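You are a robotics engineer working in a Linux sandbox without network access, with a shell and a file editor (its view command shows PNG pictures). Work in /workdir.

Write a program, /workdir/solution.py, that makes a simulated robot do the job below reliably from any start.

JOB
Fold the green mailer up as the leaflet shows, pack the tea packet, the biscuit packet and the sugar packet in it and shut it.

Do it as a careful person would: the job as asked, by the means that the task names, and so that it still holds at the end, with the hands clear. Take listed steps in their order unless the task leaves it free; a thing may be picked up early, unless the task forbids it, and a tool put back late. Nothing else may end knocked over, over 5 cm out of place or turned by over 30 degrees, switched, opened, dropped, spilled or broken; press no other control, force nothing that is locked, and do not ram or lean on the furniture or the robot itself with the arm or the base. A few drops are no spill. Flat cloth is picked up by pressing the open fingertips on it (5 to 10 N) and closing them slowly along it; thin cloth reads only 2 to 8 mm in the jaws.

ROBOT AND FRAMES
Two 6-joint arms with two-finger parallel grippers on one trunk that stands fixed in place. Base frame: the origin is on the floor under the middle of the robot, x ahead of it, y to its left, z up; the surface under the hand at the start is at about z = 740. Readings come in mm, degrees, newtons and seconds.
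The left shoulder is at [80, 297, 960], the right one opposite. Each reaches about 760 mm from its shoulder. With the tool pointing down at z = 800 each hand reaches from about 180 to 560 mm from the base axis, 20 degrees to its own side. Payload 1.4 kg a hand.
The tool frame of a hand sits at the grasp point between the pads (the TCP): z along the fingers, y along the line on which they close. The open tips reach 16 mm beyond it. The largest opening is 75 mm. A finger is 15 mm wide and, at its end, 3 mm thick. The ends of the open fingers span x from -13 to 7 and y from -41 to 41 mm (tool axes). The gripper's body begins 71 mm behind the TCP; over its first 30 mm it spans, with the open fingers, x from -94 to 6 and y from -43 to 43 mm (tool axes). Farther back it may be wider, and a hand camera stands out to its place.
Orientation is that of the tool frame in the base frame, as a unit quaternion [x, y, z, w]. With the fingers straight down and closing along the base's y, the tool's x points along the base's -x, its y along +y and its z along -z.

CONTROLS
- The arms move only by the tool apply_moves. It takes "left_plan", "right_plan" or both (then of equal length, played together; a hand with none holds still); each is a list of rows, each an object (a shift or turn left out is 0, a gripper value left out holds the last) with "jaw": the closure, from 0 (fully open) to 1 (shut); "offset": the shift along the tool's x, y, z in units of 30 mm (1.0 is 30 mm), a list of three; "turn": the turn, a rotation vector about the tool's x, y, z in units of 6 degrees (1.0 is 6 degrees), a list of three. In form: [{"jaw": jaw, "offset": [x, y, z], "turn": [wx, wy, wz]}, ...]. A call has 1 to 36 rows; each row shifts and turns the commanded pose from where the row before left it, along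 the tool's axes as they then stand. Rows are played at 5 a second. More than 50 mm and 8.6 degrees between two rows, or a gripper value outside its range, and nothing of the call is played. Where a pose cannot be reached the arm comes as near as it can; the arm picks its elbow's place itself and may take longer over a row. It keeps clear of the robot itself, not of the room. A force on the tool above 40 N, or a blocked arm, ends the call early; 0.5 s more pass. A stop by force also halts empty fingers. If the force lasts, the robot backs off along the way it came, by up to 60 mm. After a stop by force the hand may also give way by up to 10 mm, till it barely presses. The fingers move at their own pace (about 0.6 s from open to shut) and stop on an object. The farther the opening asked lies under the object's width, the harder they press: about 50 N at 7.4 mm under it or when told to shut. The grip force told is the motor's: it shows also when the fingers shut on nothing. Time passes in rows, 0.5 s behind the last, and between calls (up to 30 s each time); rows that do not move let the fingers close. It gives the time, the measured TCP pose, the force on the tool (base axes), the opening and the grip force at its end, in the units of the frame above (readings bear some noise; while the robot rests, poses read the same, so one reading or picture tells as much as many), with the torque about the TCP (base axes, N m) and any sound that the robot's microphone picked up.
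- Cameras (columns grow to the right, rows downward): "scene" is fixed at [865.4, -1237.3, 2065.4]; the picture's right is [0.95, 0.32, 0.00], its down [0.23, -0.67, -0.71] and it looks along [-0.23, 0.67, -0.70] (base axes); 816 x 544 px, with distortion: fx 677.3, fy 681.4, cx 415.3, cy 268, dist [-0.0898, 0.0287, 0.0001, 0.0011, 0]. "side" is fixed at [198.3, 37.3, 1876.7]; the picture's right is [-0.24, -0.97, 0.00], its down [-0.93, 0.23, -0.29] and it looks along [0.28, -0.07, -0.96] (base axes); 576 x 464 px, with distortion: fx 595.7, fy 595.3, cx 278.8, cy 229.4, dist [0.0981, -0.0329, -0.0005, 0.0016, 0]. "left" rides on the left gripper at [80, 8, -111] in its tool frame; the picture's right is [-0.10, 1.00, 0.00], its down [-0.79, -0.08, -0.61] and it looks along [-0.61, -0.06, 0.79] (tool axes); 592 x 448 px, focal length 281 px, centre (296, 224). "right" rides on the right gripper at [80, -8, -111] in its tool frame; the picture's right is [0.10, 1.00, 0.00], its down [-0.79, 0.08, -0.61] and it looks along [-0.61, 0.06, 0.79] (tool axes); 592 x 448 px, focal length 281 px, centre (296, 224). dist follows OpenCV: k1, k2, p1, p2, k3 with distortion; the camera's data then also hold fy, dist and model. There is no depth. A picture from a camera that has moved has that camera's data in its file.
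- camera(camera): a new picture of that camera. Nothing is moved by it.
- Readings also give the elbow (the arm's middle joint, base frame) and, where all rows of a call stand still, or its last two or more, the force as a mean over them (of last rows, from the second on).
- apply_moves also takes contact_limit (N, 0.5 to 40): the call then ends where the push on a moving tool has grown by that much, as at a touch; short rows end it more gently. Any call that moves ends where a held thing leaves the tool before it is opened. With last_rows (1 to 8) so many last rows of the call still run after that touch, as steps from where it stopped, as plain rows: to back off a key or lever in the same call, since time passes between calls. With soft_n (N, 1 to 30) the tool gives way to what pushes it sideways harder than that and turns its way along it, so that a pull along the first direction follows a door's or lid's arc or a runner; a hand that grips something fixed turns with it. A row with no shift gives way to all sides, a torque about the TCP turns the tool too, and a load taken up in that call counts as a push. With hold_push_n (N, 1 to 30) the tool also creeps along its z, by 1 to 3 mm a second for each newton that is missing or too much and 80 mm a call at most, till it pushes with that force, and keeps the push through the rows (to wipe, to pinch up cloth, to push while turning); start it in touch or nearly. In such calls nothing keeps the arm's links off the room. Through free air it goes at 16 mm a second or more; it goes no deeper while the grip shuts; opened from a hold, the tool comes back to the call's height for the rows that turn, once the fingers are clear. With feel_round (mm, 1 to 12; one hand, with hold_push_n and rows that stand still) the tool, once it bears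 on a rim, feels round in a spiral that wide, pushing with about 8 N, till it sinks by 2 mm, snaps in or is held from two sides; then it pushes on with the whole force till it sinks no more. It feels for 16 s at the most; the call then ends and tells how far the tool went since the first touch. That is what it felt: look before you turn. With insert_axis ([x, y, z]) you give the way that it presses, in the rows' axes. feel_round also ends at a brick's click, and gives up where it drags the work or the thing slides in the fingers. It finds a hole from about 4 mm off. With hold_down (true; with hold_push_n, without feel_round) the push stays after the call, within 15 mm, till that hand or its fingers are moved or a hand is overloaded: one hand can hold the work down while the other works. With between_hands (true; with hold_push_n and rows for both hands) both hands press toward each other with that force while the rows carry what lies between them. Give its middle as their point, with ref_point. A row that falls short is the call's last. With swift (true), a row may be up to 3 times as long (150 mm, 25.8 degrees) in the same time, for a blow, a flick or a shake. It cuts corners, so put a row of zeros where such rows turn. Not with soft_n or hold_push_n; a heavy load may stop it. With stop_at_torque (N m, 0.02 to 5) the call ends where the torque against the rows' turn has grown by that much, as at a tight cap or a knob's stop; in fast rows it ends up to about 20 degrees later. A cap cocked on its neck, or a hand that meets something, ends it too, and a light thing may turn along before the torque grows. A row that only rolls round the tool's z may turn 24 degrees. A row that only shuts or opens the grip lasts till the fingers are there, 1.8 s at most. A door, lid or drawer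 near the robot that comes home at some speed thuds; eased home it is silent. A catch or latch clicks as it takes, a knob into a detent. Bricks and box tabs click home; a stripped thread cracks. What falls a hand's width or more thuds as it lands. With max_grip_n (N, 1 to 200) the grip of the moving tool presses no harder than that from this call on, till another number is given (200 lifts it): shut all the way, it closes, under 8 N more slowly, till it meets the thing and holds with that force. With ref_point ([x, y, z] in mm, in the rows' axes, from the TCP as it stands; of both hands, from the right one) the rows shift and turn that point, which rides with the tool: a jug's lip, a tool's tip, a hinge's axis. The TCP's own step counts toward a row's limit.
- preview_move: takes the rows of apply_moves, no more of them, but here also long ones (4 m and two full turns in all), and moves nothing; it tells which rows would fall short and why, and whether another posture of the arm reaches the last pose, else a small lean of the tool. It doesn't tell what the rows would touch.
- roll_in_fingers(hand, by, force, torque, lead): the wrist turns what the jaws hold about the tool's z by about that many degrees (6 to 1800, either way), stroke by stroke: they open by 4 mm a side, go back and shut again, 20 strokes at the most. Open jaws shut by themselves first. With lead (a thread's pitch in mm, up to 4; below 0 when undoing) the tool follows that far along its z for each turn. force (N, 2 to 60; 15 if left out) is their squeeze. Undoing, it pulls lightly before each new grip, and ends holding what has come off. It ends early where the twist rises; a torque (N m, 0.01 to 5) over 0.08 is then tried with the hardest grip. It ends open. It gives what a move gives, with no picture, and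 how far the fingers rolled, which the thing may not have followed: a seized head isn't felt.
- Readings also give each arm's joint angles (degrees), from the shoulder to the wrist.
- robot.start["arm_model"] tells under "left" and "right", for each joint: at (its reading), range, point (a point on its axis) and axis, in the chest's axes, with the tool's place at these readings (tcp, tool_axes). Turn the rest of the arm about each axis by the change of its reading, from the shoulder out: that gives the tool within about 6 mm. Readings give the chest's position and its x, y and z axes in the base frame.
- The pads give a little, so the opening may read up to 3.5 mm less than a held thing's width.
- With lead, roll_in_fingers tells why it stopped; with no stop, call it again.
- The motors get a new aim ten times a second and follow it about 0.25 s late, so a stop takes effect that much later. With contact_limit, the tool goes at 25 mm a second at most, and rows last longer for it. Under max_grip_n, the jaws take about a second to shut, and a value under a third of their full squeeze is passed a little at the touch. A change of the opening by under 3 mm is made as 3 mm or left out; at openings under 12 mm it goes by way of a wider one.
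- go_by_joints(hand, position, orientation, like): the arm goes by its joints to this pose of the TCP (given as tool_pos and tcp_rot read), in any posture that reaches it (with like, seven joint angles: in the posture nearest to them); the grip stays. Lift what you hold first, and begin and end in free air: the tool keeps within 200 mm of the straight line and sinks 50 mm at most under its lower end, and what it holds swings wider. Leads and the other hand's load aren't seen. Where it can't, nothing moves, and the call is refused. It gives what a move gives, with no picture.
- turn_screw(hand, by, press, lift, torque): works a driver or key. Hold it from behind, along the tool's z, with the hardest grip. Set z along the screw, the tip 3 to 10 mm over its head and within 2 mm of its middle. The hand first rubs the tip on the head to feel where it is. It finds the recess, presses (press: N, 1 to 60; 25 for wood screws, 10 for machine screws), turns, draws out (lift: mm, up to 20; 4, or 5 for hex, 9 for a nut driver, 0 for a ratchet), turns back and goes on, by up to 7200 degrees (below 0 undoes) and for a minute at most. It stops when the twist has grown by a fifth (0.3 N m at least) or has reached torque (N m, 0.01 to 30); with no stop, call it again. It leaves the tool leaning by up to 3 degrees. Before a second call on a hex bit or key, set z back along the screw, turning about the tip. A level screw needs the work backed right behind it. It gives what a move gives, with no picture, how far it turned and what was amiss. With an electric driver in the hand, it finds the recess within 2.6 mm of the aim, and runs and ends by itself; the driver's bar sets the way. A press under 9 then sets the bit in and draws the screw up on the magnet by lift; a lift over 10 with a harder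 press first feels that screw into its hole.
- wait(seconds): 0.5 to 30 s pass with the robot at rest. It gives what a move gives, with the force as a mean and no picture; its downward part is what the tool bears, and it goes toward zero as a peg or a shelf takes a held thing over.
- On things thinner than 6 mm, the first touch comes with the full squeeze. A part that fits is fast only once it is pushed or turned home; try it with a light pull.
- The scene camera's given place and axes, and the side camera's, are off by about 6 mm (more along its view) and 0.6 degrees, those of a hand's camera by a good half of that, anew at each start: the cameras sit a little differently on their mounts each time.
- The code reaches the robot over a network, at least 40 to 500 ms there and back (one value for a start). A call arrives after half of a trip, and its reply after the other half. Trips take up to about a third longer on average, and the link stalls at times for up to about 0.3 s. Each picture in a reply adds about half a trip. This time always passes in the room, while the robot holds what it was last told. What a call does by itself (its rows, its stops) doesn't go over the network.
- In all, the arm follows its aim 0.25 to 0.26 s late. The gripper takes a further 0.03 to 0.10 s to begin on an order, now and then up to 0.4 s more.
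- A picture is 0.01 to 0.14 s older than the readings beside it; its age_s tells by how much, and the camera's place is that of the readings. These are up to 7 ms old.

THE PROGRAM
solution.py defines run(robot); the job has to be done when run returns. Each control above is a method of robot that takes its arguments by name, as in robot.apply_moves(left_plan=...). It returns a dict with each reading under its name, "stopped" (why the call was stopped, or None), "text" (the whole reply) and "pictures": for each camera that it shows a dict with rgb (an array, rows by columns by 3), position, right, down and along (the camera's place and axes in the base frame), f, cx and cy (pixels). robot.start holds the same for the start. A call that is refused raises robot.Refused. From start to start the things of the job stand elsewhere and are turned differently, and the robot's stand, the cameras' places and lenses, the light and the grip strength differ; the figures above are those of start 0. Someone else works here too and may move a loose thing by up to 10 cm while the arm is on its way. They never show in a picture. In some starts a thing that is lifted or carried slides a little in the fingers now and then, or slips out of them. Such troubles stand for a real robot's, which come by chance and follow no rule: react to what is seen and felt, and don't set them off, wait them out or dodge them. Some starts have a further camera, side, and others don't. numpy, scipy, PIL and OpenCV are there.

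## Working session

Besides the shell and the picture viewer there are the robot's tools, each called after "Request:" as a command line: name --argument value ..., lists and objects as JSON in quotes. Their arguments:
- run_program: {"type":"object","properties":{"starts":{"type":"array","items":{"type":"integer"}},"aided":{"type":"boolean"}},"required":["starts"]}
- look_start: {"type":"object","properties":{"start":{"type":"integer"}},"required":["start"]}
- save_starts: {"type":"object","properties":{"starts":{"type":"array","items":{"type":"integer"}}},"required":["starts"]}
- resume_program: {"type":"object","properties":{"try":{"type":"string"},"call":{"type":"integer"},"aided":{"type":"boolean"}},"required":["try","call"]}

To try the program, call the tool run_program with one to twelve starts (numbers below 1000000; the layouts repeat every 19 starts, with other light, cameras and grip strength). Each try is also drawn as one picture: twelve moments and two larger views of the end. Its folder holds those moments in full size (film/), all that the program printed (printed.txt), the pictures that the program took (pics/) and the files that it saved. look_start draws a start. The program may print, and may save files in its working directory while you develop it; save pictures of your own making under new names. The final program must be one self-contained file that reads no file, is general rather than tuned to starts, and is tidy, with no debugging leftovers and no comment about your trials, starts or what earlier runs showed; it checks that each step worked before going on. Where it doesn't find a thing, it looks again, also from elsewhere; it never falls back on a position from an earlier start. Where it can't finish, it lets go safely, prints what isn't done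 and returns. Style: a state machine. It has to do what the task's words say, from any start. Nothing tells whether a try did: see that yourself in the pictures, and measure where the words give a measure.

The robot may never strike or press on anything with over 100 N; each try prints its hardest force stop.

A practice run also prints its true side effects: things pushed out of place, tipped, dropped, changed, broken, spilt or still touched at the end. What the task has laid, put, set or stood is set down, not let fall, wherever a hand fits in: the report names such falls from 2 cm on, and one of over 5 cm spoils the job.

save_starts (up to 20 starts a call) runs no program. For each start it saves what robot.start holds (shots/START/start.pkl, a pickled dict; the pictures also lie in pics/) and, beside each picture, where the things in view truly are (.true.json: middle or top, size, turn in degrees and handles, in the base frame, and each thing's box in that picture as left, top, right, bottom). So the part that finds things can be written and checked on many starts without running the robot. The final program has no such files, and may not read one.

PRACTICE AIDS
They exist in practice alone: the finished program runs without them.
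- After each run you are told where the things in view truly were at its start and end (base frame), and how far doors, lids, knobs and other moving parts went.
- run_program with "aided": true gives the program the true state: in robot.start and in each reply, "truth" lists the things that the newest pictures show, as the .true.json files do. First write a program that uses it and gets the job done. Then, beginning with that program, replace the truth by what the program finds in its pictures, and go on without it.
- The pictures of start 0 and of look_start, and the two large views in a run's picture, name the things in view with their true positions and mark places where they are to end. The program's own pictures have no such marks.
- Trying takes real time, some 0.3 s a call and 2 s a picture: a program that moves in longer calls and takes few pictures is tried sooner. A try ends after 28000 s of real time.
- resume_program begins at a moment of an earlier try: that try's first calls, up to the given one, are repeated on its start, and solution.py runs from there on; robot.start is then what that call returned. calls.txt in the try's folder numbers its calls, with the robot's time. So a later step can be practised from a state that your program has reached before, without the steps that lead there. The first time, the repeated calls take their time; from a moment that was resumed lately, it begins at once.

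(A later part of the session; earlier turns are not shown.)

```bash
cd /workdir; cat src/e_folding.py
```

```text
# ---------------------------------------------------------------- folding

FOLDED_ALONE = Frame(NONE, np.eye(3))


def on(panel, xyz, angles):
    """A point of a panel and the panel's axes, in the mailer's frame."""
    frame = fold(angles)[panel]
    return frame.to_room(xyz), frame.axes


def against(box, hand, panel, xy, angles, attitude, force, opening=0, finger=0, gap=0):
    """The aim at which the fingers push on a panel's outer face."""
    point, axes = on(panel, (*xy, 0), angles)
    inward = axes[:, 2]
    point = point - inward * (clearance(attitude, opening, finger, inward) + gap)
    return box.aim(hand, point, attitude, opening, force * inward, finger)


def in_room(box, hand, *attitude):
    """An attitude that is given for a mailer standing square to the robot, in this mailer's frame."""
    return rz(SIDE[hand] * (box.yaw + 90)) @ tool(*attitude)


def press(job, hand, xy, attitude, force, above=40):
    """Holds the card down with the shut fingertips."""
    def at(height, push=0):
        return job.box.aim(hand, (*xy, CARD + clearance(attitude) + height), attitude, 0, -push * UP)

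    job.fly({hand: at(above)})
    job.go(hand, [at(6), at(-2)], step=12)
    job.go(hand, at(0, force))


def touched(job, hand, finger=0):
    """Where a fingertip is, in the mailer's frame."""
    arm = job.arm[hand]
    return job.box.tip_of(hand, arm.here(arm.goal.force), finger)


def drag_blank(job, middle, turn, force=10):
    """Slides and turns the flat blank under the fingertips of both hands."""
    start = job.box.to_room([0, 40, 0])

    def at(hand, share, z, push=0):
        spin = turn * (share - 0.5)
        return Frame(start + (middle - start) * share, ROOM.axes).aim(
            hand, (105 * cs(spin), -105 * SIDE[hand] * sn(spin), z + 2), (30, -50, -45), 0, -push * UP)

    def stroke(hand):
        aims = [at(hand, share, CARD, force) for share in np.linspace(0, 1, 9)]
        return aims[:1] + [b._replace(force=b.force + 0.6 * force * (b.p - a.p) / max(norm(b.p - a.p), 1.2))
                           for a, b in zip(aims, aims[1:])]

    job.fly({hand: at(hand, 0, 60) for hand in HANDS})
    job.move({hand: [at(hand, 0, 10), at(hand, 0, 1)] for hand in HANDS}, step=12)
    job.move({hand: stroke(hand) for hand in HANDS}, step=12, hold=1)
    job.tracker.box = Frame(middle - rz(job.box.yaw + turn) @ [0, 40, 0], rz(job.box.yaw + turn))


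def pry_ear(job, radius=54, push=14):
    """Lifts the right front ear by pushing on its cut edge, so that a finger can get under the blank."""
    box, attitude, opening, y = job.box, (10, 0, -90), 40, -92
    holder, z = in_room(box, L, 20, -20, -20), clearance(attitude, opening, -1)

    def at(x, z, force=NONE):
        return box.aim(R, (x, y, z), attitude, opening, force, -1)

    job.fly({L: box.aim(L, (55, y, 60), holder), R: at(154, 60)})
    press(job, L, (55, y), holder, 22)
    job.go(R, [at(154, 30), at(154, z + 6), at(154, z - 3)], step=12)
    job.go(R, at(154, z, -3 * UP))
    z, hold = touched(job, R, -1)[2], job.goal(L)
    job.go(R, at(144, z, (-2, 0, -3)), step=5)
    job.move({R: at(144, z, (-push, 0, -3)), L: hold._replace(force=hold.force + box.axes @ [0.4 * push, 0, 0])})
    x = touched(job, R, -1)[0]
    job.go(R, [at(x - radius * (1 - cs(a)), z + radius * sn(a), (-push * cs(a) - sn(a), 0, cs(a) - push * sn(a)))
               for a in range(3, 71, 5)], step=5)
    job.move({R: [raised(job.goal(R), 0), at(x + 5, radius + 20)], L: hold})


FORK, FORK_OPENING = (62, -70, -90), 60


def fork_under_ear(job, x):
    """Slides the right hand's lower finger under the raised ear and on under the front wall."""
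    def at(x, y, z, force=NONE):
        return job.box.aim(R, (x, y, z), FORK, FORK_OPENING, force, -1)

    z = clearance(FORK, FORK_OPENING, -1)
    job.go(R, [at(140, -140, 60), at(140, -138, z + 8)], step=35, turn=8)
    job.go(R, at(140, -136, z - 3, -2 * UP), step=6)
    z = touched(job, R, -1)[2] + 2
    job.go(R, at(140, -136, z))
    job.go(R, at(128, -116, z), step=6)
    job.go(R, at(x, -118, z + 1, (-3, 0, 0)), step=8)


def break_back_crease(job):
    """Swings the floor up about the back crease while the back wall is held down, then sets the floor down again."""
    box = job.box

    def swung(point, angle):
        return rx(-angle) @ (np.array(point) - [0, 59, 1.5]) + [0, 59, 1.5]

    def lift(angle, force, y=-100, x=100):
        inward = rx(-angle)[:, 2]
        point = swung((x, y, 0), angle) - inward * clearance(FORK, FORK_OPENING, -1, inward)
        return box.aim(R, point, FORK, FORK_OPENING, force * inward, -1)

    def straddle(angle, opening, y):
        attitude = np.array(FORK) + min(angle / 55, 1) * np.array([-17, -5, 0])
        point = swung((70, y, 1.5), angle)
        return box.aim(R, (*point[:2], max(point[2], clearance(attitude, opening) + 8)), attitude, opening)

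    press(job, L, (30, 104), (50, 45, -60), 15)
    fork_under_ear(job, 100)
    job.go(R, [lift(5, 1, -116), lift(15, 2, -108), lift(25, 2.5)] +
           [lift(angle, 2.7) for angle in (40, 55, 70, 85, 100, 110, 117)], step=14)
    job.wait(8)
    job.go(R, [lift(105, 1)] + [lift(angle, 0) for angle in (90, 75, 60, 48)], step=15)
    job.go(R, [lift(48, 0, x=70), straddle(56, 60, -95)], step=12)
    job.go(R, straddle(56, 25, -95), hold=2)
    job.go(L, [raised(job.goal(L), 0), box.aim(L, (120, 130, 50), (50, 40, -60)),
               box.aim(L, (230, 130, 100), (45, 20, -70))])
    job.go(R, [straddle(angle, 25, -100) for angle in (45, 30, 15, 5)], step=12)
    job.go(R, [straddle(5, 25, -145), box.aim(R, (75, -145, 65), (48, -75, -90), 25)])


def bend_back_wall(job):
    """Bends the back wall far over the floor, so that it springs back to about upright."""
    box, holder, start = job.box, (55, -85, -90), job.angle('back') - 8
    pusher = in_room(box, L, 58, 1, -138)

    def at(angle, force, x=55):
        attitude = in_room(box, L, np.interp(angle, (90, 150), (58, 48)), 1, -138)
        aim = against(box, L, 'lid', (x, 143), {'back': angle, 'lid': min(0, (142 - angle) * 1.8)}, attitude, 0)
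        return aim._replace(force=box.axes @ rx(angle)[:, 2] * force)

    job.fly({R: box.aim(R, (20, -70, 70), holder), L: box.aim(L, (195, 150, 80), in_room(box, L, 55, -8, -125))})
    press(job, R, (0, -31), holder, 13, above=25)
    job.go(L, [box.aim(L, (130, 142, 66), pusher), at(start - 3, 0, 75), at(start, 0)], step=15)
    for angles in ((55, 70, 85, 100, 115), (130, 140), (150, 158), (164, 170)):
        job.go(L, [at(angle, np.interp(angle, (45, 130, 142, 170), (0, 5.5, 6, 10))) for angle in angles if angle > start],
               step=10)
    job.wait(15)
    job.go(L, [at(*way) for way in ((155, 6), (140, 3.5), (120, 1.5), (100, 0), (80, 0))], step=15)
    job.go(L, [box.aim(L, (175, 115, 95), pusher), box.aim(L, (225, 50, 110), (35, 0, -60))])
    job.go(R, [raised(job.goal(R), 0), box.aim(R, (60, -100, 60), holder)])


def break_front_crease(job):
    box = job.box

    def at(angle, force, x=90, y=-111, attitude=FORK):
        return against(box, R, 'front', (x, y), {'front': angle}, attitude, force, FORK_OPENING, -1)

    press(job, L, (15, 0), (25, -10, 10), 19, above=90)
    fork_under_ear(job, 92)
    job.go(R, [at(a, min(5, a / 4), y=min(-111, a / 4 - 118)) for a in (10, 20, 30, 45, 60, 75, 88)], step=10)
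    job.go(R, [at(angle, 0) for angle in (70, 50, 30)] + [at(25, 0, y=-160)], step=15)


def bend_front_wall(job):
    """Bends the front wall far over the floor, so that it springs back to about upright."""
    box, attitude, start = job.box, (55, -75, -90), job.angle('front') - 6

    def at(angle, force=None, y=-119):
        force = np.clip((angle - 38) / 10.5, 0, 7.5) + max(0, angle - 146) / 5 if force is None else force
        return against(box, R, 'front', (15, y), {'front': angle}, attitude, force)

    outside = against(box, R, 'front', (30, -150), {'front': min(start, 28)}, attitude, 0)
    job.fly({R: raised(outside, 70)})
    press(job, L, (15, 24), (35, -12, 0), 14, above=90)
    job.go(R, [outside, at(start, 0)], step=15)
    job.sweep(R, [[at(angle) for angle in angles if angle > start]
                  for angles in ((32, 45, 60, 75, 90), (105, 120), (132, 146), (152,)) if angles[-1] > start])
    job.wait(25)
    job.sweep(R, [[at(*way) for way in ((130, 3), (110, 1), (90, 0), (72, 0))]], step=15)
    job.go(R, box.aim(R, (60, -110, 130), (40, -60, -90)))


def on_front_wall(job, hand, x, height, tilt):
    """Gives a function for aims at which the fingers straddle the front wall."""
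    def at(box=job.box, opening=0, lift=0, down=0, angle=job.angle('front')):
        point = on('front', (x, -59 - height, 1.5), {'front': angle})[0]
        return box.aim(hand, point + lift * UP, tool(tilt, 0, 0), opening, -down * UP)

    return at


def take_wall(job, hand, at, force, opening=40):
    """Straddles a wall from above and grips it."""
    job.fly({hand: at(opening=opening, lift=75)})
    job.settle(hand, 3)
    job.go(hand, at(opening=opening), step=15, hold=1)
    if job.miss(hand)[2] > 12 or job.grip(hand, 0, force) < 1:
        raise Halt('the fingers missed the wall')


def let_go(job, hand, opening=34):
    job.go(hand, raised(job.goal(hand), 0))
    job.grip(hand, opening)
    job.rise([hand])


def slide_box(job, place):
    """Slides the mailer by its front wall."""
    box, at = job.box, on_front_wall(job, R, 35, 47, 0)
    make_room(job, R)
    take_wall(job, R, at, 20, 44)
    turn = wrap(place.yaw - box.yaw)
    job.go(R, [at(Frame(box.origin + (place.origin - box.origin) * share, rz(turn * share) @ box.axes))
               for share in np.linspace(0, 1, 7)[1:]], step=10, turn=4, hold=2)
    job.tracker.box = place
    let_go(job, R, 30)


EAR_ATTITUDES = {'front': np.array([(0, 45, -45, -120), (30, 45, -30, -120), (60, 45, -15, -120)]),
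                 'back': np.array([(0, 48, -12, -85), (30, 50, -12, -90), (60, 55, -15, -90), (90, 60, -30, -90),
                                   (120, 65, -30, -90)])}


def look_up(table, key):
    return np.array([np.interp(key, table[:, 0], column) for column in table.T[1:]])


def bend_ear(job, hand, wall, start, top=135):
    """Bends an ear well past square with the shut fingertips, while the other hand holds the floor down."""
    box, table, along = job.box, EAR_ATTITUDES[wall], -1 if wall == 'front' else 1

    def at(angle, force, gap=0, x=131):
        angles = {wall: np.interp(angle, (10, 75), (job.angle(wall), 93)), f'right {wall} ear': angle}
        aim = against(box, hand, f'right {wall} ear', (x, 81 * along), angles, look_up(table, angle), force, gap=gap)
        return aim._replace(force=aim.force - force * np.interp(angle, (70, 130), (0, 0.9)) * UP)

    outside = at(min(start, 40), 0, 10, 165)
    job.go(hand, [box.aim(hand, (170, -75 if wall == 'front' else 20, 95), table[0, 1:]), raised(outside, 30), outside],
           step=30, turn=8)
    job.settle(hand, 3)
    job.go(hand, at(min(start, 40), 0, 10))
    job.settle(hand)
    job.sweep(hand, [[at(angle, 0.3 + angle / 42) for angle in angles if angle >= min(start, 40)]
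                     for angles in ((0, 15, 30, 45), (60, 75, 90), (105, 120, top))], step=10)
    job.wait(5)
    job.sweep(hand, [[at(120, 1.5), at(105, 0.5), at(85, 0), at(65, 0), at(65, 0, 20)]], step=15)
    job.go(hand, box.aim(hand, (165, 25 * along, 95), look_up(table, 70)), step=30)


# Outer wall's angle, bend of rim and inner wall together, hand's tilt, opening, push, and distance from the rim.
SIDE_WAY = np.array([(20, 8, 55, 0, 1, 45), (28, 12, 55, 30, 1.2, 45), (38, 15, 55, 64, 1.2, 45),
                     (52, 18, 52, 64, 1.2, 45), (66, 22, 45, 64, 1.5, 45), (80, 28, 38, 64, 2, 45),
                     (90, 40, 30, 64, 3.2, 45), (90, 52, 25, 64, 3, 45), (90, 68, 20, 64, 3, 38),
                     (90, 85, 16, 64, 3, 32), (90, 105, 14, 64, 3, 35), (90, 120, 10, 64, 3, 40),
                     (90, 135, 5, 64, 3, 47), (90, 150, 0, 56, 3, 52)])


def side_angles(hand, outer, bend, rim_share=0.5):
    return {f'{hand} outer': outer, f'{hand} rim': bend * rim_share, f'{hand} inner': bend * (1 - rim_share)}


def side_aim(box, hand, outer, bend, tilt, opening, push, distance, gap=0):
    """The aim at which the upper finger pushes the inner wall up, over and down into the box."""
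    aim = against(box, hand, 'right inner', (173 + distance, 6), side_angles(R, outer, bend),
                  leaning(tilt, np.interp(outer, (20, 60), (18, 34))), push, opening, 1, gap)
    if bend <= 60:
        return aim._replace(force=aim.force - 0.4 * push * UP)
    force = -np.interp(bend, (60, 105, 135, 178), (2.5, 2, 3, 4)), 0, -np.interp(bend, (60, 90, 135, 178), (2, 4, 4.5, 3))
    return aim._replace(force=box.aim(hand, NONE, (0, 0, 0), force=force).force)


def hold_for_side(job, holder, first):
    """Grips the front wall, or the holder's own side wall once that is built. Gives the function for its aims."""
    def on_side(box=job.box, opening=0, lift=0, down=0, angle=None):
        return box.aim(holder, (90, -5, 42 + lift), leaning(0, 22), opening, -down * UP)

    at = on_front_wall(job, holder, 45, 42, 36) if first else on_side
    take_wall(job, holder, at, 40, 44 if first else 40)
    return at


def raise_side(job, hand, first):
    """Tips the mailer, gets the fingers under the flat side wall and bends that up against the ears."""
    box, holder, attitude = job.box, OTHER[hand], leaning(55, 18)
    job.fly({hand: box.aim(hand, (285, 6, 90), attitude)})
    hold = hold_for_side(job, holder, first)

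    def tipped(share):
        flip = -SIDE[holder]
        turn, corner = rx(-5 * share * first) @ ry(flip * (10 if first else 12) * share), np.array([93 * flip, 59, 0])
        return hold(Frame(box.to_room(corner - turn @ corner), box.axes @ turn), angle=89)

    job.go(holder, [tipped(0), tipped(0.5), tipped(1)], step=10, turn=3)
    job.go(hand, [box.aim(hand, (x, 6, z), attitude) for x, z in ((280, 28), (255, 25), (212, 25))], step=15)
    job.go(holder, [tipped(0.5), tipped(0), hold(down=16 if first else 8, angle=89)], step=10, turn=3)
    rising = [side_aim(box, hand, *way) for way in SIDE_WAY[:6]]
    job.sweep(hand, [rising[:3], rising[3:]], step=7)
    job.sweep(hand, [[side_aim(box, hand, 90, 28, 34, 64, 2.5, 45)]])
    job.wait(5)
    job.sweep(hand, [[raised(aim, 0) for aim in rising[:1:-1]] + [side_aim(box, hand, 38, 15, 55, 64, 0, 90, 10)]])
    let_go(job, holder, 36)


def right_back_wall(job, hand, force=10):
    """Brings the back wall upright by pressing on its ear and drawing that forward."""
    box = job.box

    def at(y, z, force=NONE):
        return box.aim(hand, (72, y, z), (60, -5, -8), 60, force)

    above = box.aim(hand, (120, -15, 135), (45, -15, 0), 60)
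    job.go(hand, [above, at(2, 100)], step=35, turn=8)
    job.go(hand, at(8, 86), step=12)
    job.settle(hand)
    job.go(hand, [at(8, 70), at(8, 70, -force * UP)], step=8)
    job.go(hand, at(-5, 68, (0, -2, -force)), step=3, hold=2)
    job.go(hand, [at(-5, 69), at(-5, 88), above])


def roll_side(job, hand, first, outer):
    """Rolls the inner wall over the ears and down, and squeezes and presses it till its tabs click."""
    box, holder = job.box, OTHER[hand]
    ways = SIDE_WAY[2:][SIDE_WAY[2:, 0] >= min(outer - 12, 80)]
    job.fly({hand: side_aim(box, hand, 38, 15, 55, 64, 0, 110, -30)})
    hold = hold_for_side(job, holder, first)
    job.go(holder, hold(down=16 if first else 8, angle=88))
    job.go(hand, [side_aim(box, hand, 38, 15, 55, 64, 0, 90, 15), side_aim(box, hand, *ways[0, :4], 0, 45, 15)], step=20)
    aims = [side_aim(box, hand, *way) for way in ways]
    job.sweep(hand, [aims[:-8], aims[-8:-6]], step=7)
    job.sweep(hand, [aims[-6:-4], aims[-4:-2], aims[-2:]], step=7, share=0.5)
    job.go(hand, [box.aim(hand, (90, 8, z), leaning(0, 34), opening, (-2, 0, -4)) for z, opening in ((28, 44), (25, 30))],
           step=4, hold=2)
    job.go(holder, raised(job.goal(holder), 0))
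    job.grip(holder, 36)
    job.clicks = 0
    job.grip(hand, 0, 30)
    job.rise([holder])
    seat_side(job, hand)


def seat_side(job, hand):
    """With the fingers loosely round a side wall, presses on its rim with the palm."""
    def at(force, y=0):
        return job.box.aim(hand, (90, 8 + y, 21), leaning(0, 34), 0, (0, 0.1 * force, -force))

    job.grip(hand, 0, 4)
    for force in (24, 30, 34, 36, 36, 38):
        job.go(hand, [at(force), at(force, 2), at(force, -2), at(force)], hold=2)
        if job.clicks >= 2 and force >= 30:
            break
    job.grip(hand, 30)
    job.go(hand, at(0)._replace(w=30))
    job.rise([hand])


# The wing's angle, the hand's tilt, the opening and the push.
WING_WAY = ((0, 58, 0, 0.5), (10, 58, 0, 2), (24, 58, 0, 3.6), (42, 60, 0, 3.4), (60, 62, 0, 3), (77, 64, 40, 2.8),
            (93, 66, 68, 2.6), (108, 68, 68, 2.6), (124, 70, 62, 2.4), (138, 70, 48, 2))


def bend_wing(job, hand, start, top=162):
    """Pushes a wing round, then pinches it against the lid, so that it springs back to just past square."""
    box, holder, lid, back = job.box, OTHER[hand], job.angle('lid'), job.angle('back')

    def at(angle, tilt, opening, push, gap=0, x=None):
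        angles = {'back': np.interp(angle, (0, 10), (back, 90.5)), 'right wing': angle,
                  'lid': np.interp(angle, (0, 24, 45, 60, 95, 140), (lid, max(9, lid + 7), 8, 6, 2, -2))}
        xy = x or np.interp(angle, (24, 60), (134, 129)), np.interp(angle, (24, 60), (189, 196))
        return against(box, hand, 'right wing', xy, angles, (tilt, 0, 0), push, opening, 1, gap)

    def pinch(x, angle):
        gap = (82 - x) * sn(angle) / -cs(angle)
        return box.aim(hand, on('lid', (x, 196, 1.5 + gap / 2), {'back': 90, 'lid': -2})[0], (70, 0, 0), 3 + gap)

    job.fly({hand: box.aim(hand, (200, 70, 170), (50, 0, 0))})
    hold = on_front_wall(job, holder, 40, 50, 38)
    take_wall(job, holder, hold, 50, 32)
    job.go(holder, hold(down=14))
    job.go(hand, [at(0, 58, 0, 0, 14, 175), at(0, 58, 0, 0, 14)])
    job.settle(hand, 3)
    job.sweep(hand, [[at(*way) for way in WING_WAY[i:j]] for i, j in ((0, 3), (3, 4), (4, 5), (5, 7), (7, 10))], step=9)
    job.go(hand, [pinch(44, 142), pinch(41, 150), pinch(40, top)], step=3, hold=3)
    job.wait(3)
    job.go(hand, [pinch(41, 148), at(135, 70, 52, 0.8), at(120, 70, 66, 0.3), at(100, 68, 68, 0), at(85, 66, 68, 0),
                  at(85, 66, 68, 0, 50)], step=12)
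    let_go(job, holder, 32)


def bend_tuck(job, start, top=94):
    """Grips the tuck from the side and turns it about its crease."""
    box, lid, back, tilt = job.box, job.angle('lid'), job.angle('back'), 60

    def at(angle, lid, opening=0, distance=38, out=0, push=0, shear=0):
        angles = {'back': back, 'lid': lid, 'tuck': angle}
        point = on('tuck', (50 + out * sn(tilt), 246.5 + distance + out * cs(tilt), 1.5), angles)[0]
        return box.aim(R, point, rx(max(5, back + lid + angle - 90)) @ tool(tilt, 0, 0), opening,
                       rx(back + lid) @ [0, -push, -shear])

    make_room(job, R)
    job.go(R, [box.aim(R, (200, 40, 200), rx(10) @ tool(tilt, 0, 0), 50), at(start, lid, 50, 20, 55)], step=35, turn=8)
    job.settle(R, 3)
    job.go(R, at(start, lid, 50), step=15, hold=1)
    job.go(R, at(start, lid + 4, 20))
    if job.grip(R, 0, 40) < 1:
        raise Halt('the fingers missed the tuck')
    job.go(R, [at(angle, np.interp(angle, (0, 24, 50, 94), (lid + 5, 10, 4, -9)), push=5,
                  shear=np.interp(angle, (0, 24, 88), (0, 0.5, 0.8)))
               for angle in (3, 9, 16, 24, 36, 48, 60, 72, 83, top) if angle > start], step=10, turn=4)
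    job.wait(20)
    job.go(R, [at(*angles, push=2) for angles in ((80, -5), (66, -3), (54, -2))])
    job.grip(R, 30)
    job.go(R, [at(54, -2, 30, out=60), box.aim(R, (190, 0, 270), (50, -10, 0), 30)], step=20)


def shut_lid(job, tuck, lid, x=10):
    """Folds the tuck in with one finger, lowers the lid with the other till the tuck has entered, and presses it shut."""
    box, back = job.box, 90.5

    def on_tuck(lid, angle, lean, opening, force, gap=0):
        attitude = rx(lean) @ tool(np.interp(angle, (55, 100), (54, 45)), 0, 0)
        aim = against(box, R, 'tuck', (x, 292.5), {'back': back, 'lid': lid, 'tuck': angle}, attitude, 0, opening, 1, gap)
        return aim._replace(force=-force * UP)

    def on_lid(lid, opening=None, lean=None, push=None):
        angles = {'back': back, 'lid': lid, 'tuck': 111}
        point, axes = on('lid', (x, 214.5, 0), angles)
        span = point - on('tuck', (x, 292.5, 0), angles)[0]
        attitude = (rx(lean or np.degrees(np.arctan2(span[2], span[1]))) @ tool(np.interp(lid, (8, 40), (45, 38)), 0, 0))
        opening = opening or norm(span) + 2
        force = axes @ [0, -np.interp(lid, (25, 45, 65), (4.5, 2.5, 1)), np.interp(lid, (8, 22, 35), (0.5, 2, 1.3))]
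        return box.aim(R, point - axes[:, 2] * clearance(attitude, opening, -1, axes[:, 2]), attitude, opening,
                       force if push is None else -push * UP, -1)

    make_room(job, R)
    above = on_tuck(lid, tuck, 8, 72, 0, 20)
    beside = above._replace(p=above.p + box.axes @ [130, 0, 0])
    job.move({R: [beside, above]}, step=30, turn=8, max_grip_n=10)
    job.settle(R, 3)
    job.go(R, on_tuck(lid, tuck, 8, 72, 0))
    job.go(R, [on_tuck(lid + 5, tuck + 4, 6, 72, 1), on_tuck(lid + 10, tuck + 12, 3, 72, 2)], step=6)
    job.go(R, [on_tuck(lid + 12, 76, 0, 72, 2.6), on_tuck(lid + 10, 88, -4, 66, 3)], step=6)
    job.go(R, on_tuck(lid + 8, 100, -8, 57, 3.2), step=6)
    job.go(R, on_lid(lid + 8), step=5, hold=2)
    for angles in ((16, 24), (32, 40), (48, 56), (65,)):
        job.go(R, [on_lid(angle) for angle in angles], step=7, turn=4)
    job.go(R, [on_lid(67, 50, 32, 1.5), on_lid(70, 60, 15, 2)], step=6)
    job.go(R, [on_lid(angle, 70, 12, push) for angle, push in ((76, 2), (83, 3), (90, 4), (90, 10))], step=6)
    job.wait(30)
```

```bash
cd /workdir; cat src/f_machine.py; cat dev/build.py dev/geo.py dev/common.py
```

```text
# ---------------------------------------------------------------- the states
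# Each state checks what the last look showed, does one step if that is still needed, and names the next state.

TURNING_POINT = np.array([440, 60, TABLE])
PRYING_PLACE, BUILDING_PLACE = on_table(415, 50, -47), on_table(400, 10, -90)


def survey(job):
    job.attempt('find the flat mailer', 3)
    views = [view for pose in SURVEY for view in job.views_from(pose)]
    if not job.tracker.find_blank(views):
        return survey
    job.tracker.refine(views, (30, 22, 16, 12, 8, 6, 4, 3), {})
    if job.tracker.confirmed < 0.6:
        return survey
    job.calibrate(views)
    note_packets(job, views, PACKETS)
    return clear_table


def clear_table(job):
    """Parks the packets beside the working area, the outermost first."""
    lost = [name for name in PACKETS if name not in job.packets]
    if lost:
        seek_packets(job, lost)
    astray = [name for name, packet in job.packets.items() if not parked(name, packet)]
    if not astray:
        job.expect()
        return place_blank
    name = max(astray, key=lambda name: abs(job.packets[name].centre[1]))
    job.attempt(f'put the {name} packet aside', 6)
    park(job, name)
    return clear_table


def place_blank(job):
    """Brings the blank to where the hands can best get under its front, turning it clear of the leaflet."""
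    middle, turn = job.box.to_room([0, 40, 0]), wrap(PRYING_PLACE.yaw - job.box.yaw)
    target = PRYING_PLACE.to_room([0, 40, 0])
    if norm(target - middle) < 10 and abs(turn) < 5:
        return calibrate
    job.attempt('move the blank into place', 12)
    job.expect()
    if abs(turn) > 60:
        target = TURNING_POINT
    if norm(target - middle) > 80:
        target, turn = middle + (target - middle) * min(1, 150 / norm(target - middle)), 0
    drag_blank(job, target, np.clip(turn, -60, 60))
    return place_blank


def calibrate(job):
    job.calibrate([view for pose in CALIBRATION for view in job.views_from(pose)])
    return back_wall


def ear_as_handle(job):
    """Whether the right front ear stands up; if it does not, pries it up."""
    if job.angle('right front ear') > 17:
        return True
    job.attempt('lift a corner of the blank', 6)
    job.expect({'right front ear': 30}, either('right front ear', 0, 80))
    pry_ear(job)
    return False


def back_wall(job):
    back = job.angle('back')
    if back > 80:
        return front_wall
    if back > 35:
        job.attempt('stand the back wall up', 3)
        job.expect(None, either('back', 30, 110), either('lid', -30, 30))
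        bend_back_wall(job)
        job.tracker.angles['back'] = 86
    elif ear_as_handle(job):
        job.attempt('break the back crease', 3)
        job.expect({'back': 52}, either('back', 0, 90), either('right front ear', 0, 60), either('front', 0, 40))
        break_back_crease(job)
    return back_wall


def front_wall(job):
    front = job.angle('front')
    if front > 80:
        return square_up
    ears = [either(f'{hand} front ear', -48, 60) for hand in HANDS]
    if front > 22:
        job.attempt('stand the front wall up', 3)
        job.expect(None, either('front', 20, 110), *ears)
        bend_front_wall(job)
        job.tracker.angles.update({'front': 87, 'left front ear': -20, 'right front ear': -20})
    elif ear_as_handle(job):
        job.attempt('break the front crease', 3)
        job.expect({'front': 35}, either('front', 0, 80), ears[1])
        break_front_crease(job)
    return front_wall


def out_of_place(job, shift, turn):
    """Whether the mailer stands too far from its building place; if so, slides it there."""
    if norm(job.box.origin - BUILDING_PLACE.origin) < shift and abs(wrap(job.box.yaw - BUILDING_PLACE.yaw)) < turn:
        return False
    job.attempt('slide the mailer into place', 8)
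    job.expect(None, either('back', 60, 100), either('front', 60, 100))
    slide_box(job, BUILDING_PLACE)
    return True


def square_up(job):
    return square_up if out_of_place(job, 10, 5) else ears


def ears(job):
    for hand in (R, L):
        starts = {wall: job.angle(f'{hand} {wall} ear') for wall in ('front', 'back')}
        todo = [wall for wall, angle in starts.items() if angle < 62]
        if todo and not out_of_place(job, 16, 8):
            job.attempt(f'fold the {hand} ears in', 3)
            job.expect({f'{hand} {wall} ear': 80 for wall in todo}, either('back', 60, 100), either('front', 60, 100),
                       *[either(f'{hand} {wall} ear', -40, 130) for wall in starts])
            job.fly({hand: job.box.aim(hand, (170, -80, 130), EAR_ATTITUDES['front'][0, 1:])})
            press(job, OTHER[hand], (20, 0), (20, 0, 0), 20, above=110)
            for wall in todo:
                bend_ear(job, hand, wall, starts[wall])
        if todo:
            return ears
    return side_walls


def side_choices(hand):
    bends = [(10, 0.5), (40, 0.8), (70, 0.8), (100, 0.8), (100, 0.5), (140, 0.6), (180, 0.5)]
    return [side_angles(hand, outer, *bend) for outer in range(0, 97, 6) for bend in bends if outer > 30 or bend[0] < 50]


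def side_built(job, hand):
    return job.angle(f'{hand} outer') > 83 and job.angle(f'{hand} rim') + job.angle(f'{hand} inner') > 165


def side_walls(job):
    for hand in (L, R):
        if side_built(job, hand):
            continue
        if out_of_place(job, 20, 8):
            return side_walls
        first, outer = not side_built(job, OTHER[hand]), job.angle(f'{hand} outer')
        if outer < 28:
            job.attempt(f'raise the {hand} side wall', 3)
            job.expect(side_angles(hand, 50, 12), side_choices(hand), either('back', 60, 100))
            raise_side(job, hand, first)
        elif first and job.angle('back') < 84 and job.tries.get('right the back wall', 0) < 2:
            job.attempt('right the back wall', 2)
            job.expect(None, either('back', 60, 100))
            right_back_wall(job, OTHER[hand])
        else:
            job.attempt(f'lock the {hand} side wall', 3)
            job.expect({**side_angles(hand, 90, 180), f'{hand} front ear': 89, f'{hand} back ear': 89},
                       side_choices(hand), either('back', 60, 100))
            roll_side(job, hand, first, outer)
        return side_walls
    return fill_box


def fill_box(job):
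    todo = [name for name in PACKETS if name not in job.packed]
    if not todo:
        job.expect()
        return wings
    job.attempt(f'pack the {todo[0]} packet', 6)
    if todo[0] not in job.packets:
        seek_packets(job, todo[:1])
    if best_grasp(todo[0], job.packets[todo[0]], (GRASP_TILT,))[0] < 4:
        park(job, todo[0])
    else:
        pack(job, todo[0])
    return fill_box


def wings(job):
    for hand in (R, L):
        start = job.angle(f'{hand} wing')
        if start > 88:
            continue
        if not out_of_place(job, 14, 6):
            job.attempt(f'fold the {hand} wing in', 3)
            job.expect({f'{hand} wing': 95}, either('lid', -24, 30), either(f'{hand} wing', -10, 130))
            bend_wing(job, hand, start)
        return wings
    return tuck


def tuck(job):
    start = job.angle('tuck')
    if start > 42:
        return lid
    if not out_of_place(job, 14, 6):
        job.attempt('fold the tuck', 3)
        job.expect({'tuck': 52}, either('lid', -24, 30), either('tuck', 0, 110))
        bend_tuck(job, start)
    return tuck


def lid(job):
    if job.angle('lid') + job.angle('back') > 175:
        return None
    job.attempt('shut the lid', 3)
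    start = job.angle('tuck'), job.angle('lid') + job.angle('back') - 90.5
    job.expect({'lid': 90, 'tuck': 88, 'back': 90}, [{'lid': a, 'tuck': b} for a in range(-4, 97, 5) for b in (55, 70, 88)])
    shut_lid(job, *start)
    return lid


def back_off(job):
    """Takes the force off, opens the fingers a little and draws both hands out along the fingers."""
    job.regain(HANDS)
    job.move({hand: job.goal(hand)._replace(w=min(75, job.arm[hand].w + 25)) for hand in HANDS}, hold=3)
    job.move({hand: drawn_back(job.goal(hand), 60) for hand in HANDS})
    job.rise(HANDS)


def advance(job, state):
    """Runs one state and the look that it asks for. Gives the next state."""
    try:
        if job.choices is not None:
            job.look()
        return state(job)
    except (Halt, job.robot.Refused) as reason:
        print(f'{state.__name__}: {reason}')
        job.attempt('go on without stops', 12)
        back_off(job)
        return state


def run(robot):
    job, state = Job(robot), survey
    try:
        while state:
            state = advance(job, state)
    except (GiveUp, Halt, robot.Refused) as reason:
        print(f'Not done: {reason}. The job stopped at the state {state.__name__}.')
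import glob,sys
def text(): return ''.join(open(f).read() for f in sorted(glob.glob('/workdir/src/*.py')))
if __name__=='__main__':
    open('/workdir/dev/prog.py','w').write(text()); print(text().count('\n'),'lines')
import numpy as np, cv2
from scipy.spatial import cKDTree, ConvexHull
from kin import *
from model import PANELS, frames, CARD
from PIL import Image, ImageDraw
# hand as convex pieces in tool frame
SEC=[(16,-4.5,6.5,2),(-11,-28,6.5,6.5),(-32,-48,6.5,14),(-52,-92,6.5,22),(-62,-92,6.5,22)]
def boxv(x,y,z): return np.array([[a,b,c] for a in x for b in y for c in z],float)
def cyl(c,ax,r,h0,h1):
    ax=np.array(ax,float); u=np.cross(ax,[.3,.5,.8]); u/=np.linalg.norm(u); v=np.cross(ax,u)
    return np.array([np.array(c)+ax*h+r*(u*np.cos(t)+v*np.sin(t)) for h in (h0,h1) for t in np.arange(12)*np.pi/6])
def pieces(hand,w):
    out=[]
    for s in (1,-1):
        for i,(a,b) in enumerate(zip(SEC,SEC[1:])):
            out.append((f'f{"+-"[s<0]}{i}',np.vstack([boxv((q[1],q[2]),(s*w/2,s*(w/2+q[3])),(q[0],)) for q in (a,b)])))
    out.append(('body',boxv((-94,6),(-45,45),(-60,-101))))
    out.append(('motor',cyl((-44,0,0),(0,0,1),30,-195,-101)))
    y=8*SIDE[hand]; A=ry(-37.6)
    out.append(('cam',boxv((-21,21),(-21,21),(-23,2))@A.T+[80,y,-111]))
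    out.append(('stalk',boxv((-15,85),(y-10,y+10),(-140,-125))))
    return out
_c={}
def cloud(hand,w,step=3.0):
    k=(hand,round(w),step)
    if k not in _c:
        P=[];N=[]
        for n,v in pieces(hand,w):
            st=step if n[0]=='f' else 2.5*step
            for t in ConvexHull(v).simplices:
                a,b,c=v[t]; m=int(max(np.linalg.norm(b-a),np.linalg.norm(c-a),np.linalg.norm(c-b))/st)+1
                p=np.array([a+(b-a)*i/m+(c-a)*j/m for i in range(m+1) for j in range(m+1-i)]); P.append(p); N+=[n]*len(p)
        P=np.vstack(P); _,i=np.unique(np.round(P/(step/2)),axis=0,return_index=True); _c[k]=(P[i],np.array(N)[i])
    return _c[k]
def arm_pieces(hand,pose):
    q,m=ik(hand,*pose); p,R,pts,B=fk(hand,q,True)
    return [('j5',cyl(pts[3],B[:,0],33,-100,30)),('j4',cyl(pts[2],B[:,1],32,-38,38)),('l4',cyl(pts[2],B[:,2],28,0,74)),('fore',cyl(pts[1],unit(pts[2]-pts[1]),28,0,252))]
def world(hand,pose,w,arm=True):
    P,N=cloud(hand,w); P=P@pose[1].T+pose[0]
    if arm:
        for n,v in arm_pieces(hand,pose):
            v=np.vstack([v[:12]+(v[12:]-v[:12])*u for u in np.linspace(0,1,12)]); P=np.vstack([P,v]); N=np.r_[N,[n]*len(v)]
    return P,N
def hands(pl,wl,pr,wr):
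    A,NA=world('left',pl,wl); B,NB=world('right',pr,wr); d,i=cKDTree(A).query(B); k=d.argmin(); return round(d[k],1),str(NA[i[k]]),str(NB[k])
def polydist(poly,p):
    poly=np.asarray(poly,float); e=np.roll(poly,-1,0)-poly; d=p[:,None]-poly[None]
    u=np.clip((d*e).sum(-1)/(e*e).sum(-1),0,1); dist=np.linalg.norm(d-u[...,None]*e,axis=-1).min(1)
    ins=((e[:,0]*d[...,1]-e[:,1]*d[...,0])>=0).all(1); return np.where(ins,-dist,dist)
def card(hand,pose,w,fr,angles,lim=8):
    P,N=world(hand,pose,w); Q=(P-fr[0])@fr[1]; out={}
    if Q[:,2].min()<lim: out['table']=(round(Q[:,2].min(),1),str(N[Q[:,2].argmin()]))
    for n,(R,t) in frames(angles).items():
        L=(Q-t)@R; dz=np.abs(L[:,2]-CARD/2)-CARD/2; m=dz<lim
        if not m.any(): continue
        dp=polydist(PANELS[n][3],L[m,:2]); d=np.where((dp<0)|(dz[m]<0),np.maximum(dp,dz[m]),np.hypot(dp,dz[m])); k=d.argmin()
        if d[k]<lim: out[n]=(round(d[k],1),str(N[m][k]))
    return out
def draw(fr,angles,hs,views=((200,25),(270,5),(180,89)),size=440,span=520,centre=(0,0,70)):
    polys=[]
    for n,(R,t) in frames(angles).items():
        v=np.c_[np.array(PANELS[n][3],float),np.full(len(PANELS[n][3]),1.5)]; polys.append(((v@R.T+t)@fr[1].T+fr[0],(70,170,100),True))
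    for hand,pose,w in hs:
        for n,v in [(n,v@pose[1].T+pose[0]) for n,v in pieces(hand,w)]+arm_pieces(hand,pose):
            for t in ConvexHull(v).simplices: polys.append((v[t],(200,120,110) if hand=='left' else (110,130,210),False))
    W=Image.new('RGB',(size*len(views),size),'white'); c=fr[0]+fr[1]@np.array(centre,float)
    for i,(az,el) in enumerate(views):
        e=rz(az)@ry(-el)@[1,0,0]; r=rz(az)@[0,1,0]; u=np.cross(e,r); Z=np.full((size,size),-1e9); I=np.full((size,size,3),245,np.uint8); yy,xx=np.mgrid[:size,:size]
        for v,col,edge in polys:
            s=np.stack([(v-c)@r,-(v-c)@u,(v-c)@e],1)*size/span+[size/2,size/2,0]; n=np.cross(s[1]-s[0],s[2]-s[0]); n/=np.linalg.norm(n)+1e-9
            x0,y0=np.clip(s[:,:2].min(0).astype(int)-1,0,size); x1,y1=np.clip(s[:,:2].max(0).astype(int)+2,0,size)
            if x1<=x0 or y1<=y0: continue
            m=np.zeros((y1-y0,x1-x0),np.uint8); pp=np.round(s[:,:2]-[x0,y0]).astype(np.int32); cv2.fillConvexPoly(m,pp,1)
            if edge: cv2.polylines(m,[pp],True,2)
            z=np.clip(s[0,2]-(n[0]*(xx[y0:y1,x0:x1]-s[0,0])+n[1]*(yy[y0:y1,x0:x1]-s[0,1]))/(n[2] if abs(n[2])>1e-3 else 1e-3),s[:,2].min(),s[:,2].max())
            k=(m>0)&(z>Z[y0:y1,x0:x1]); Z[y0:y1,x0:x1][k]=z[k]; I[y0:y1,x0:x1][k]=np.array(col)*(.55+.45*abs(n@unit([.4,-.5,.75]))); I[y0:y1,x0:x1][k&(m==2)]=20
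        W.paste(Image.fromarray(I),(size*i,0))
    return W
def stack(ims,out='/workdir/tmp/a.png',cols=1):
    w,h=ims[0].size; W=Image.new('RGB',(w*cols,h*((len(ims)+cols-1)//cols)))
    for i,im in enumerate(ims): W.paste(im,(i%cols*w,i//cols*h))
    W.save(out)
import pickle,json,numpy as np,cv2
def load(s): return pickle.load(open(f'/workdir/shots/{s}/start.pkl','rb'))
def truth(s):
    st=load(s); th={}
    for c in st['pictures']:
        for t in json.load(open(f'/workdir/shots/{s}/pics/000_{c}.true.json'))['things']: th[t['name']]=t
    return th
def proj(cam,P):
    P=np.asarray(P,float); d=P-np.asarray(cam['position'])
    x=d@np.asarray(cam['right']);y=d@np.asarray(cam['down']);z=d@np.asarray(cam['along'])
    x=x/z;y=y/z
    if cam.get('dist') is not None:
        k1,k2,p1,p2,k3=cam['dist']; r2=x*x+y*y; g=1+k1*r2+k2*r2*r2+k3*r2**3
        x,y=x*g+2*p1*x*y+p2*(r2+2*x*x), y*g+p1*(r2+2*y*y)+2*p2*x*y
    return np.stack([cam['f']*x+cam['cx'],cam.get('fy',cam['f'])*y+cam['cy']],-1)
def rect(cam,c,yaw,xr,yr,res=1.0,z=743):
    xs=np.arange(xr[0],xr[1],res); ys=np.arange(yr[1],yr[0],-res)
    X,Y=np.meshgrid(xs,ys); a=np.radians(yaw)
    P=np.stack([c[0]+X*np.cos(a)-Y*np.sin(a),c[1]+X*np.sin(a)+Y*np.cos(a),np.full_like(X,z)],-1)
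    uv=proj(cam,P).astype(np.float32)
    return cv2.remap(cam['rgb'],uv[...,0],uv[...,1],cv2.INTER_CUBIC)
```

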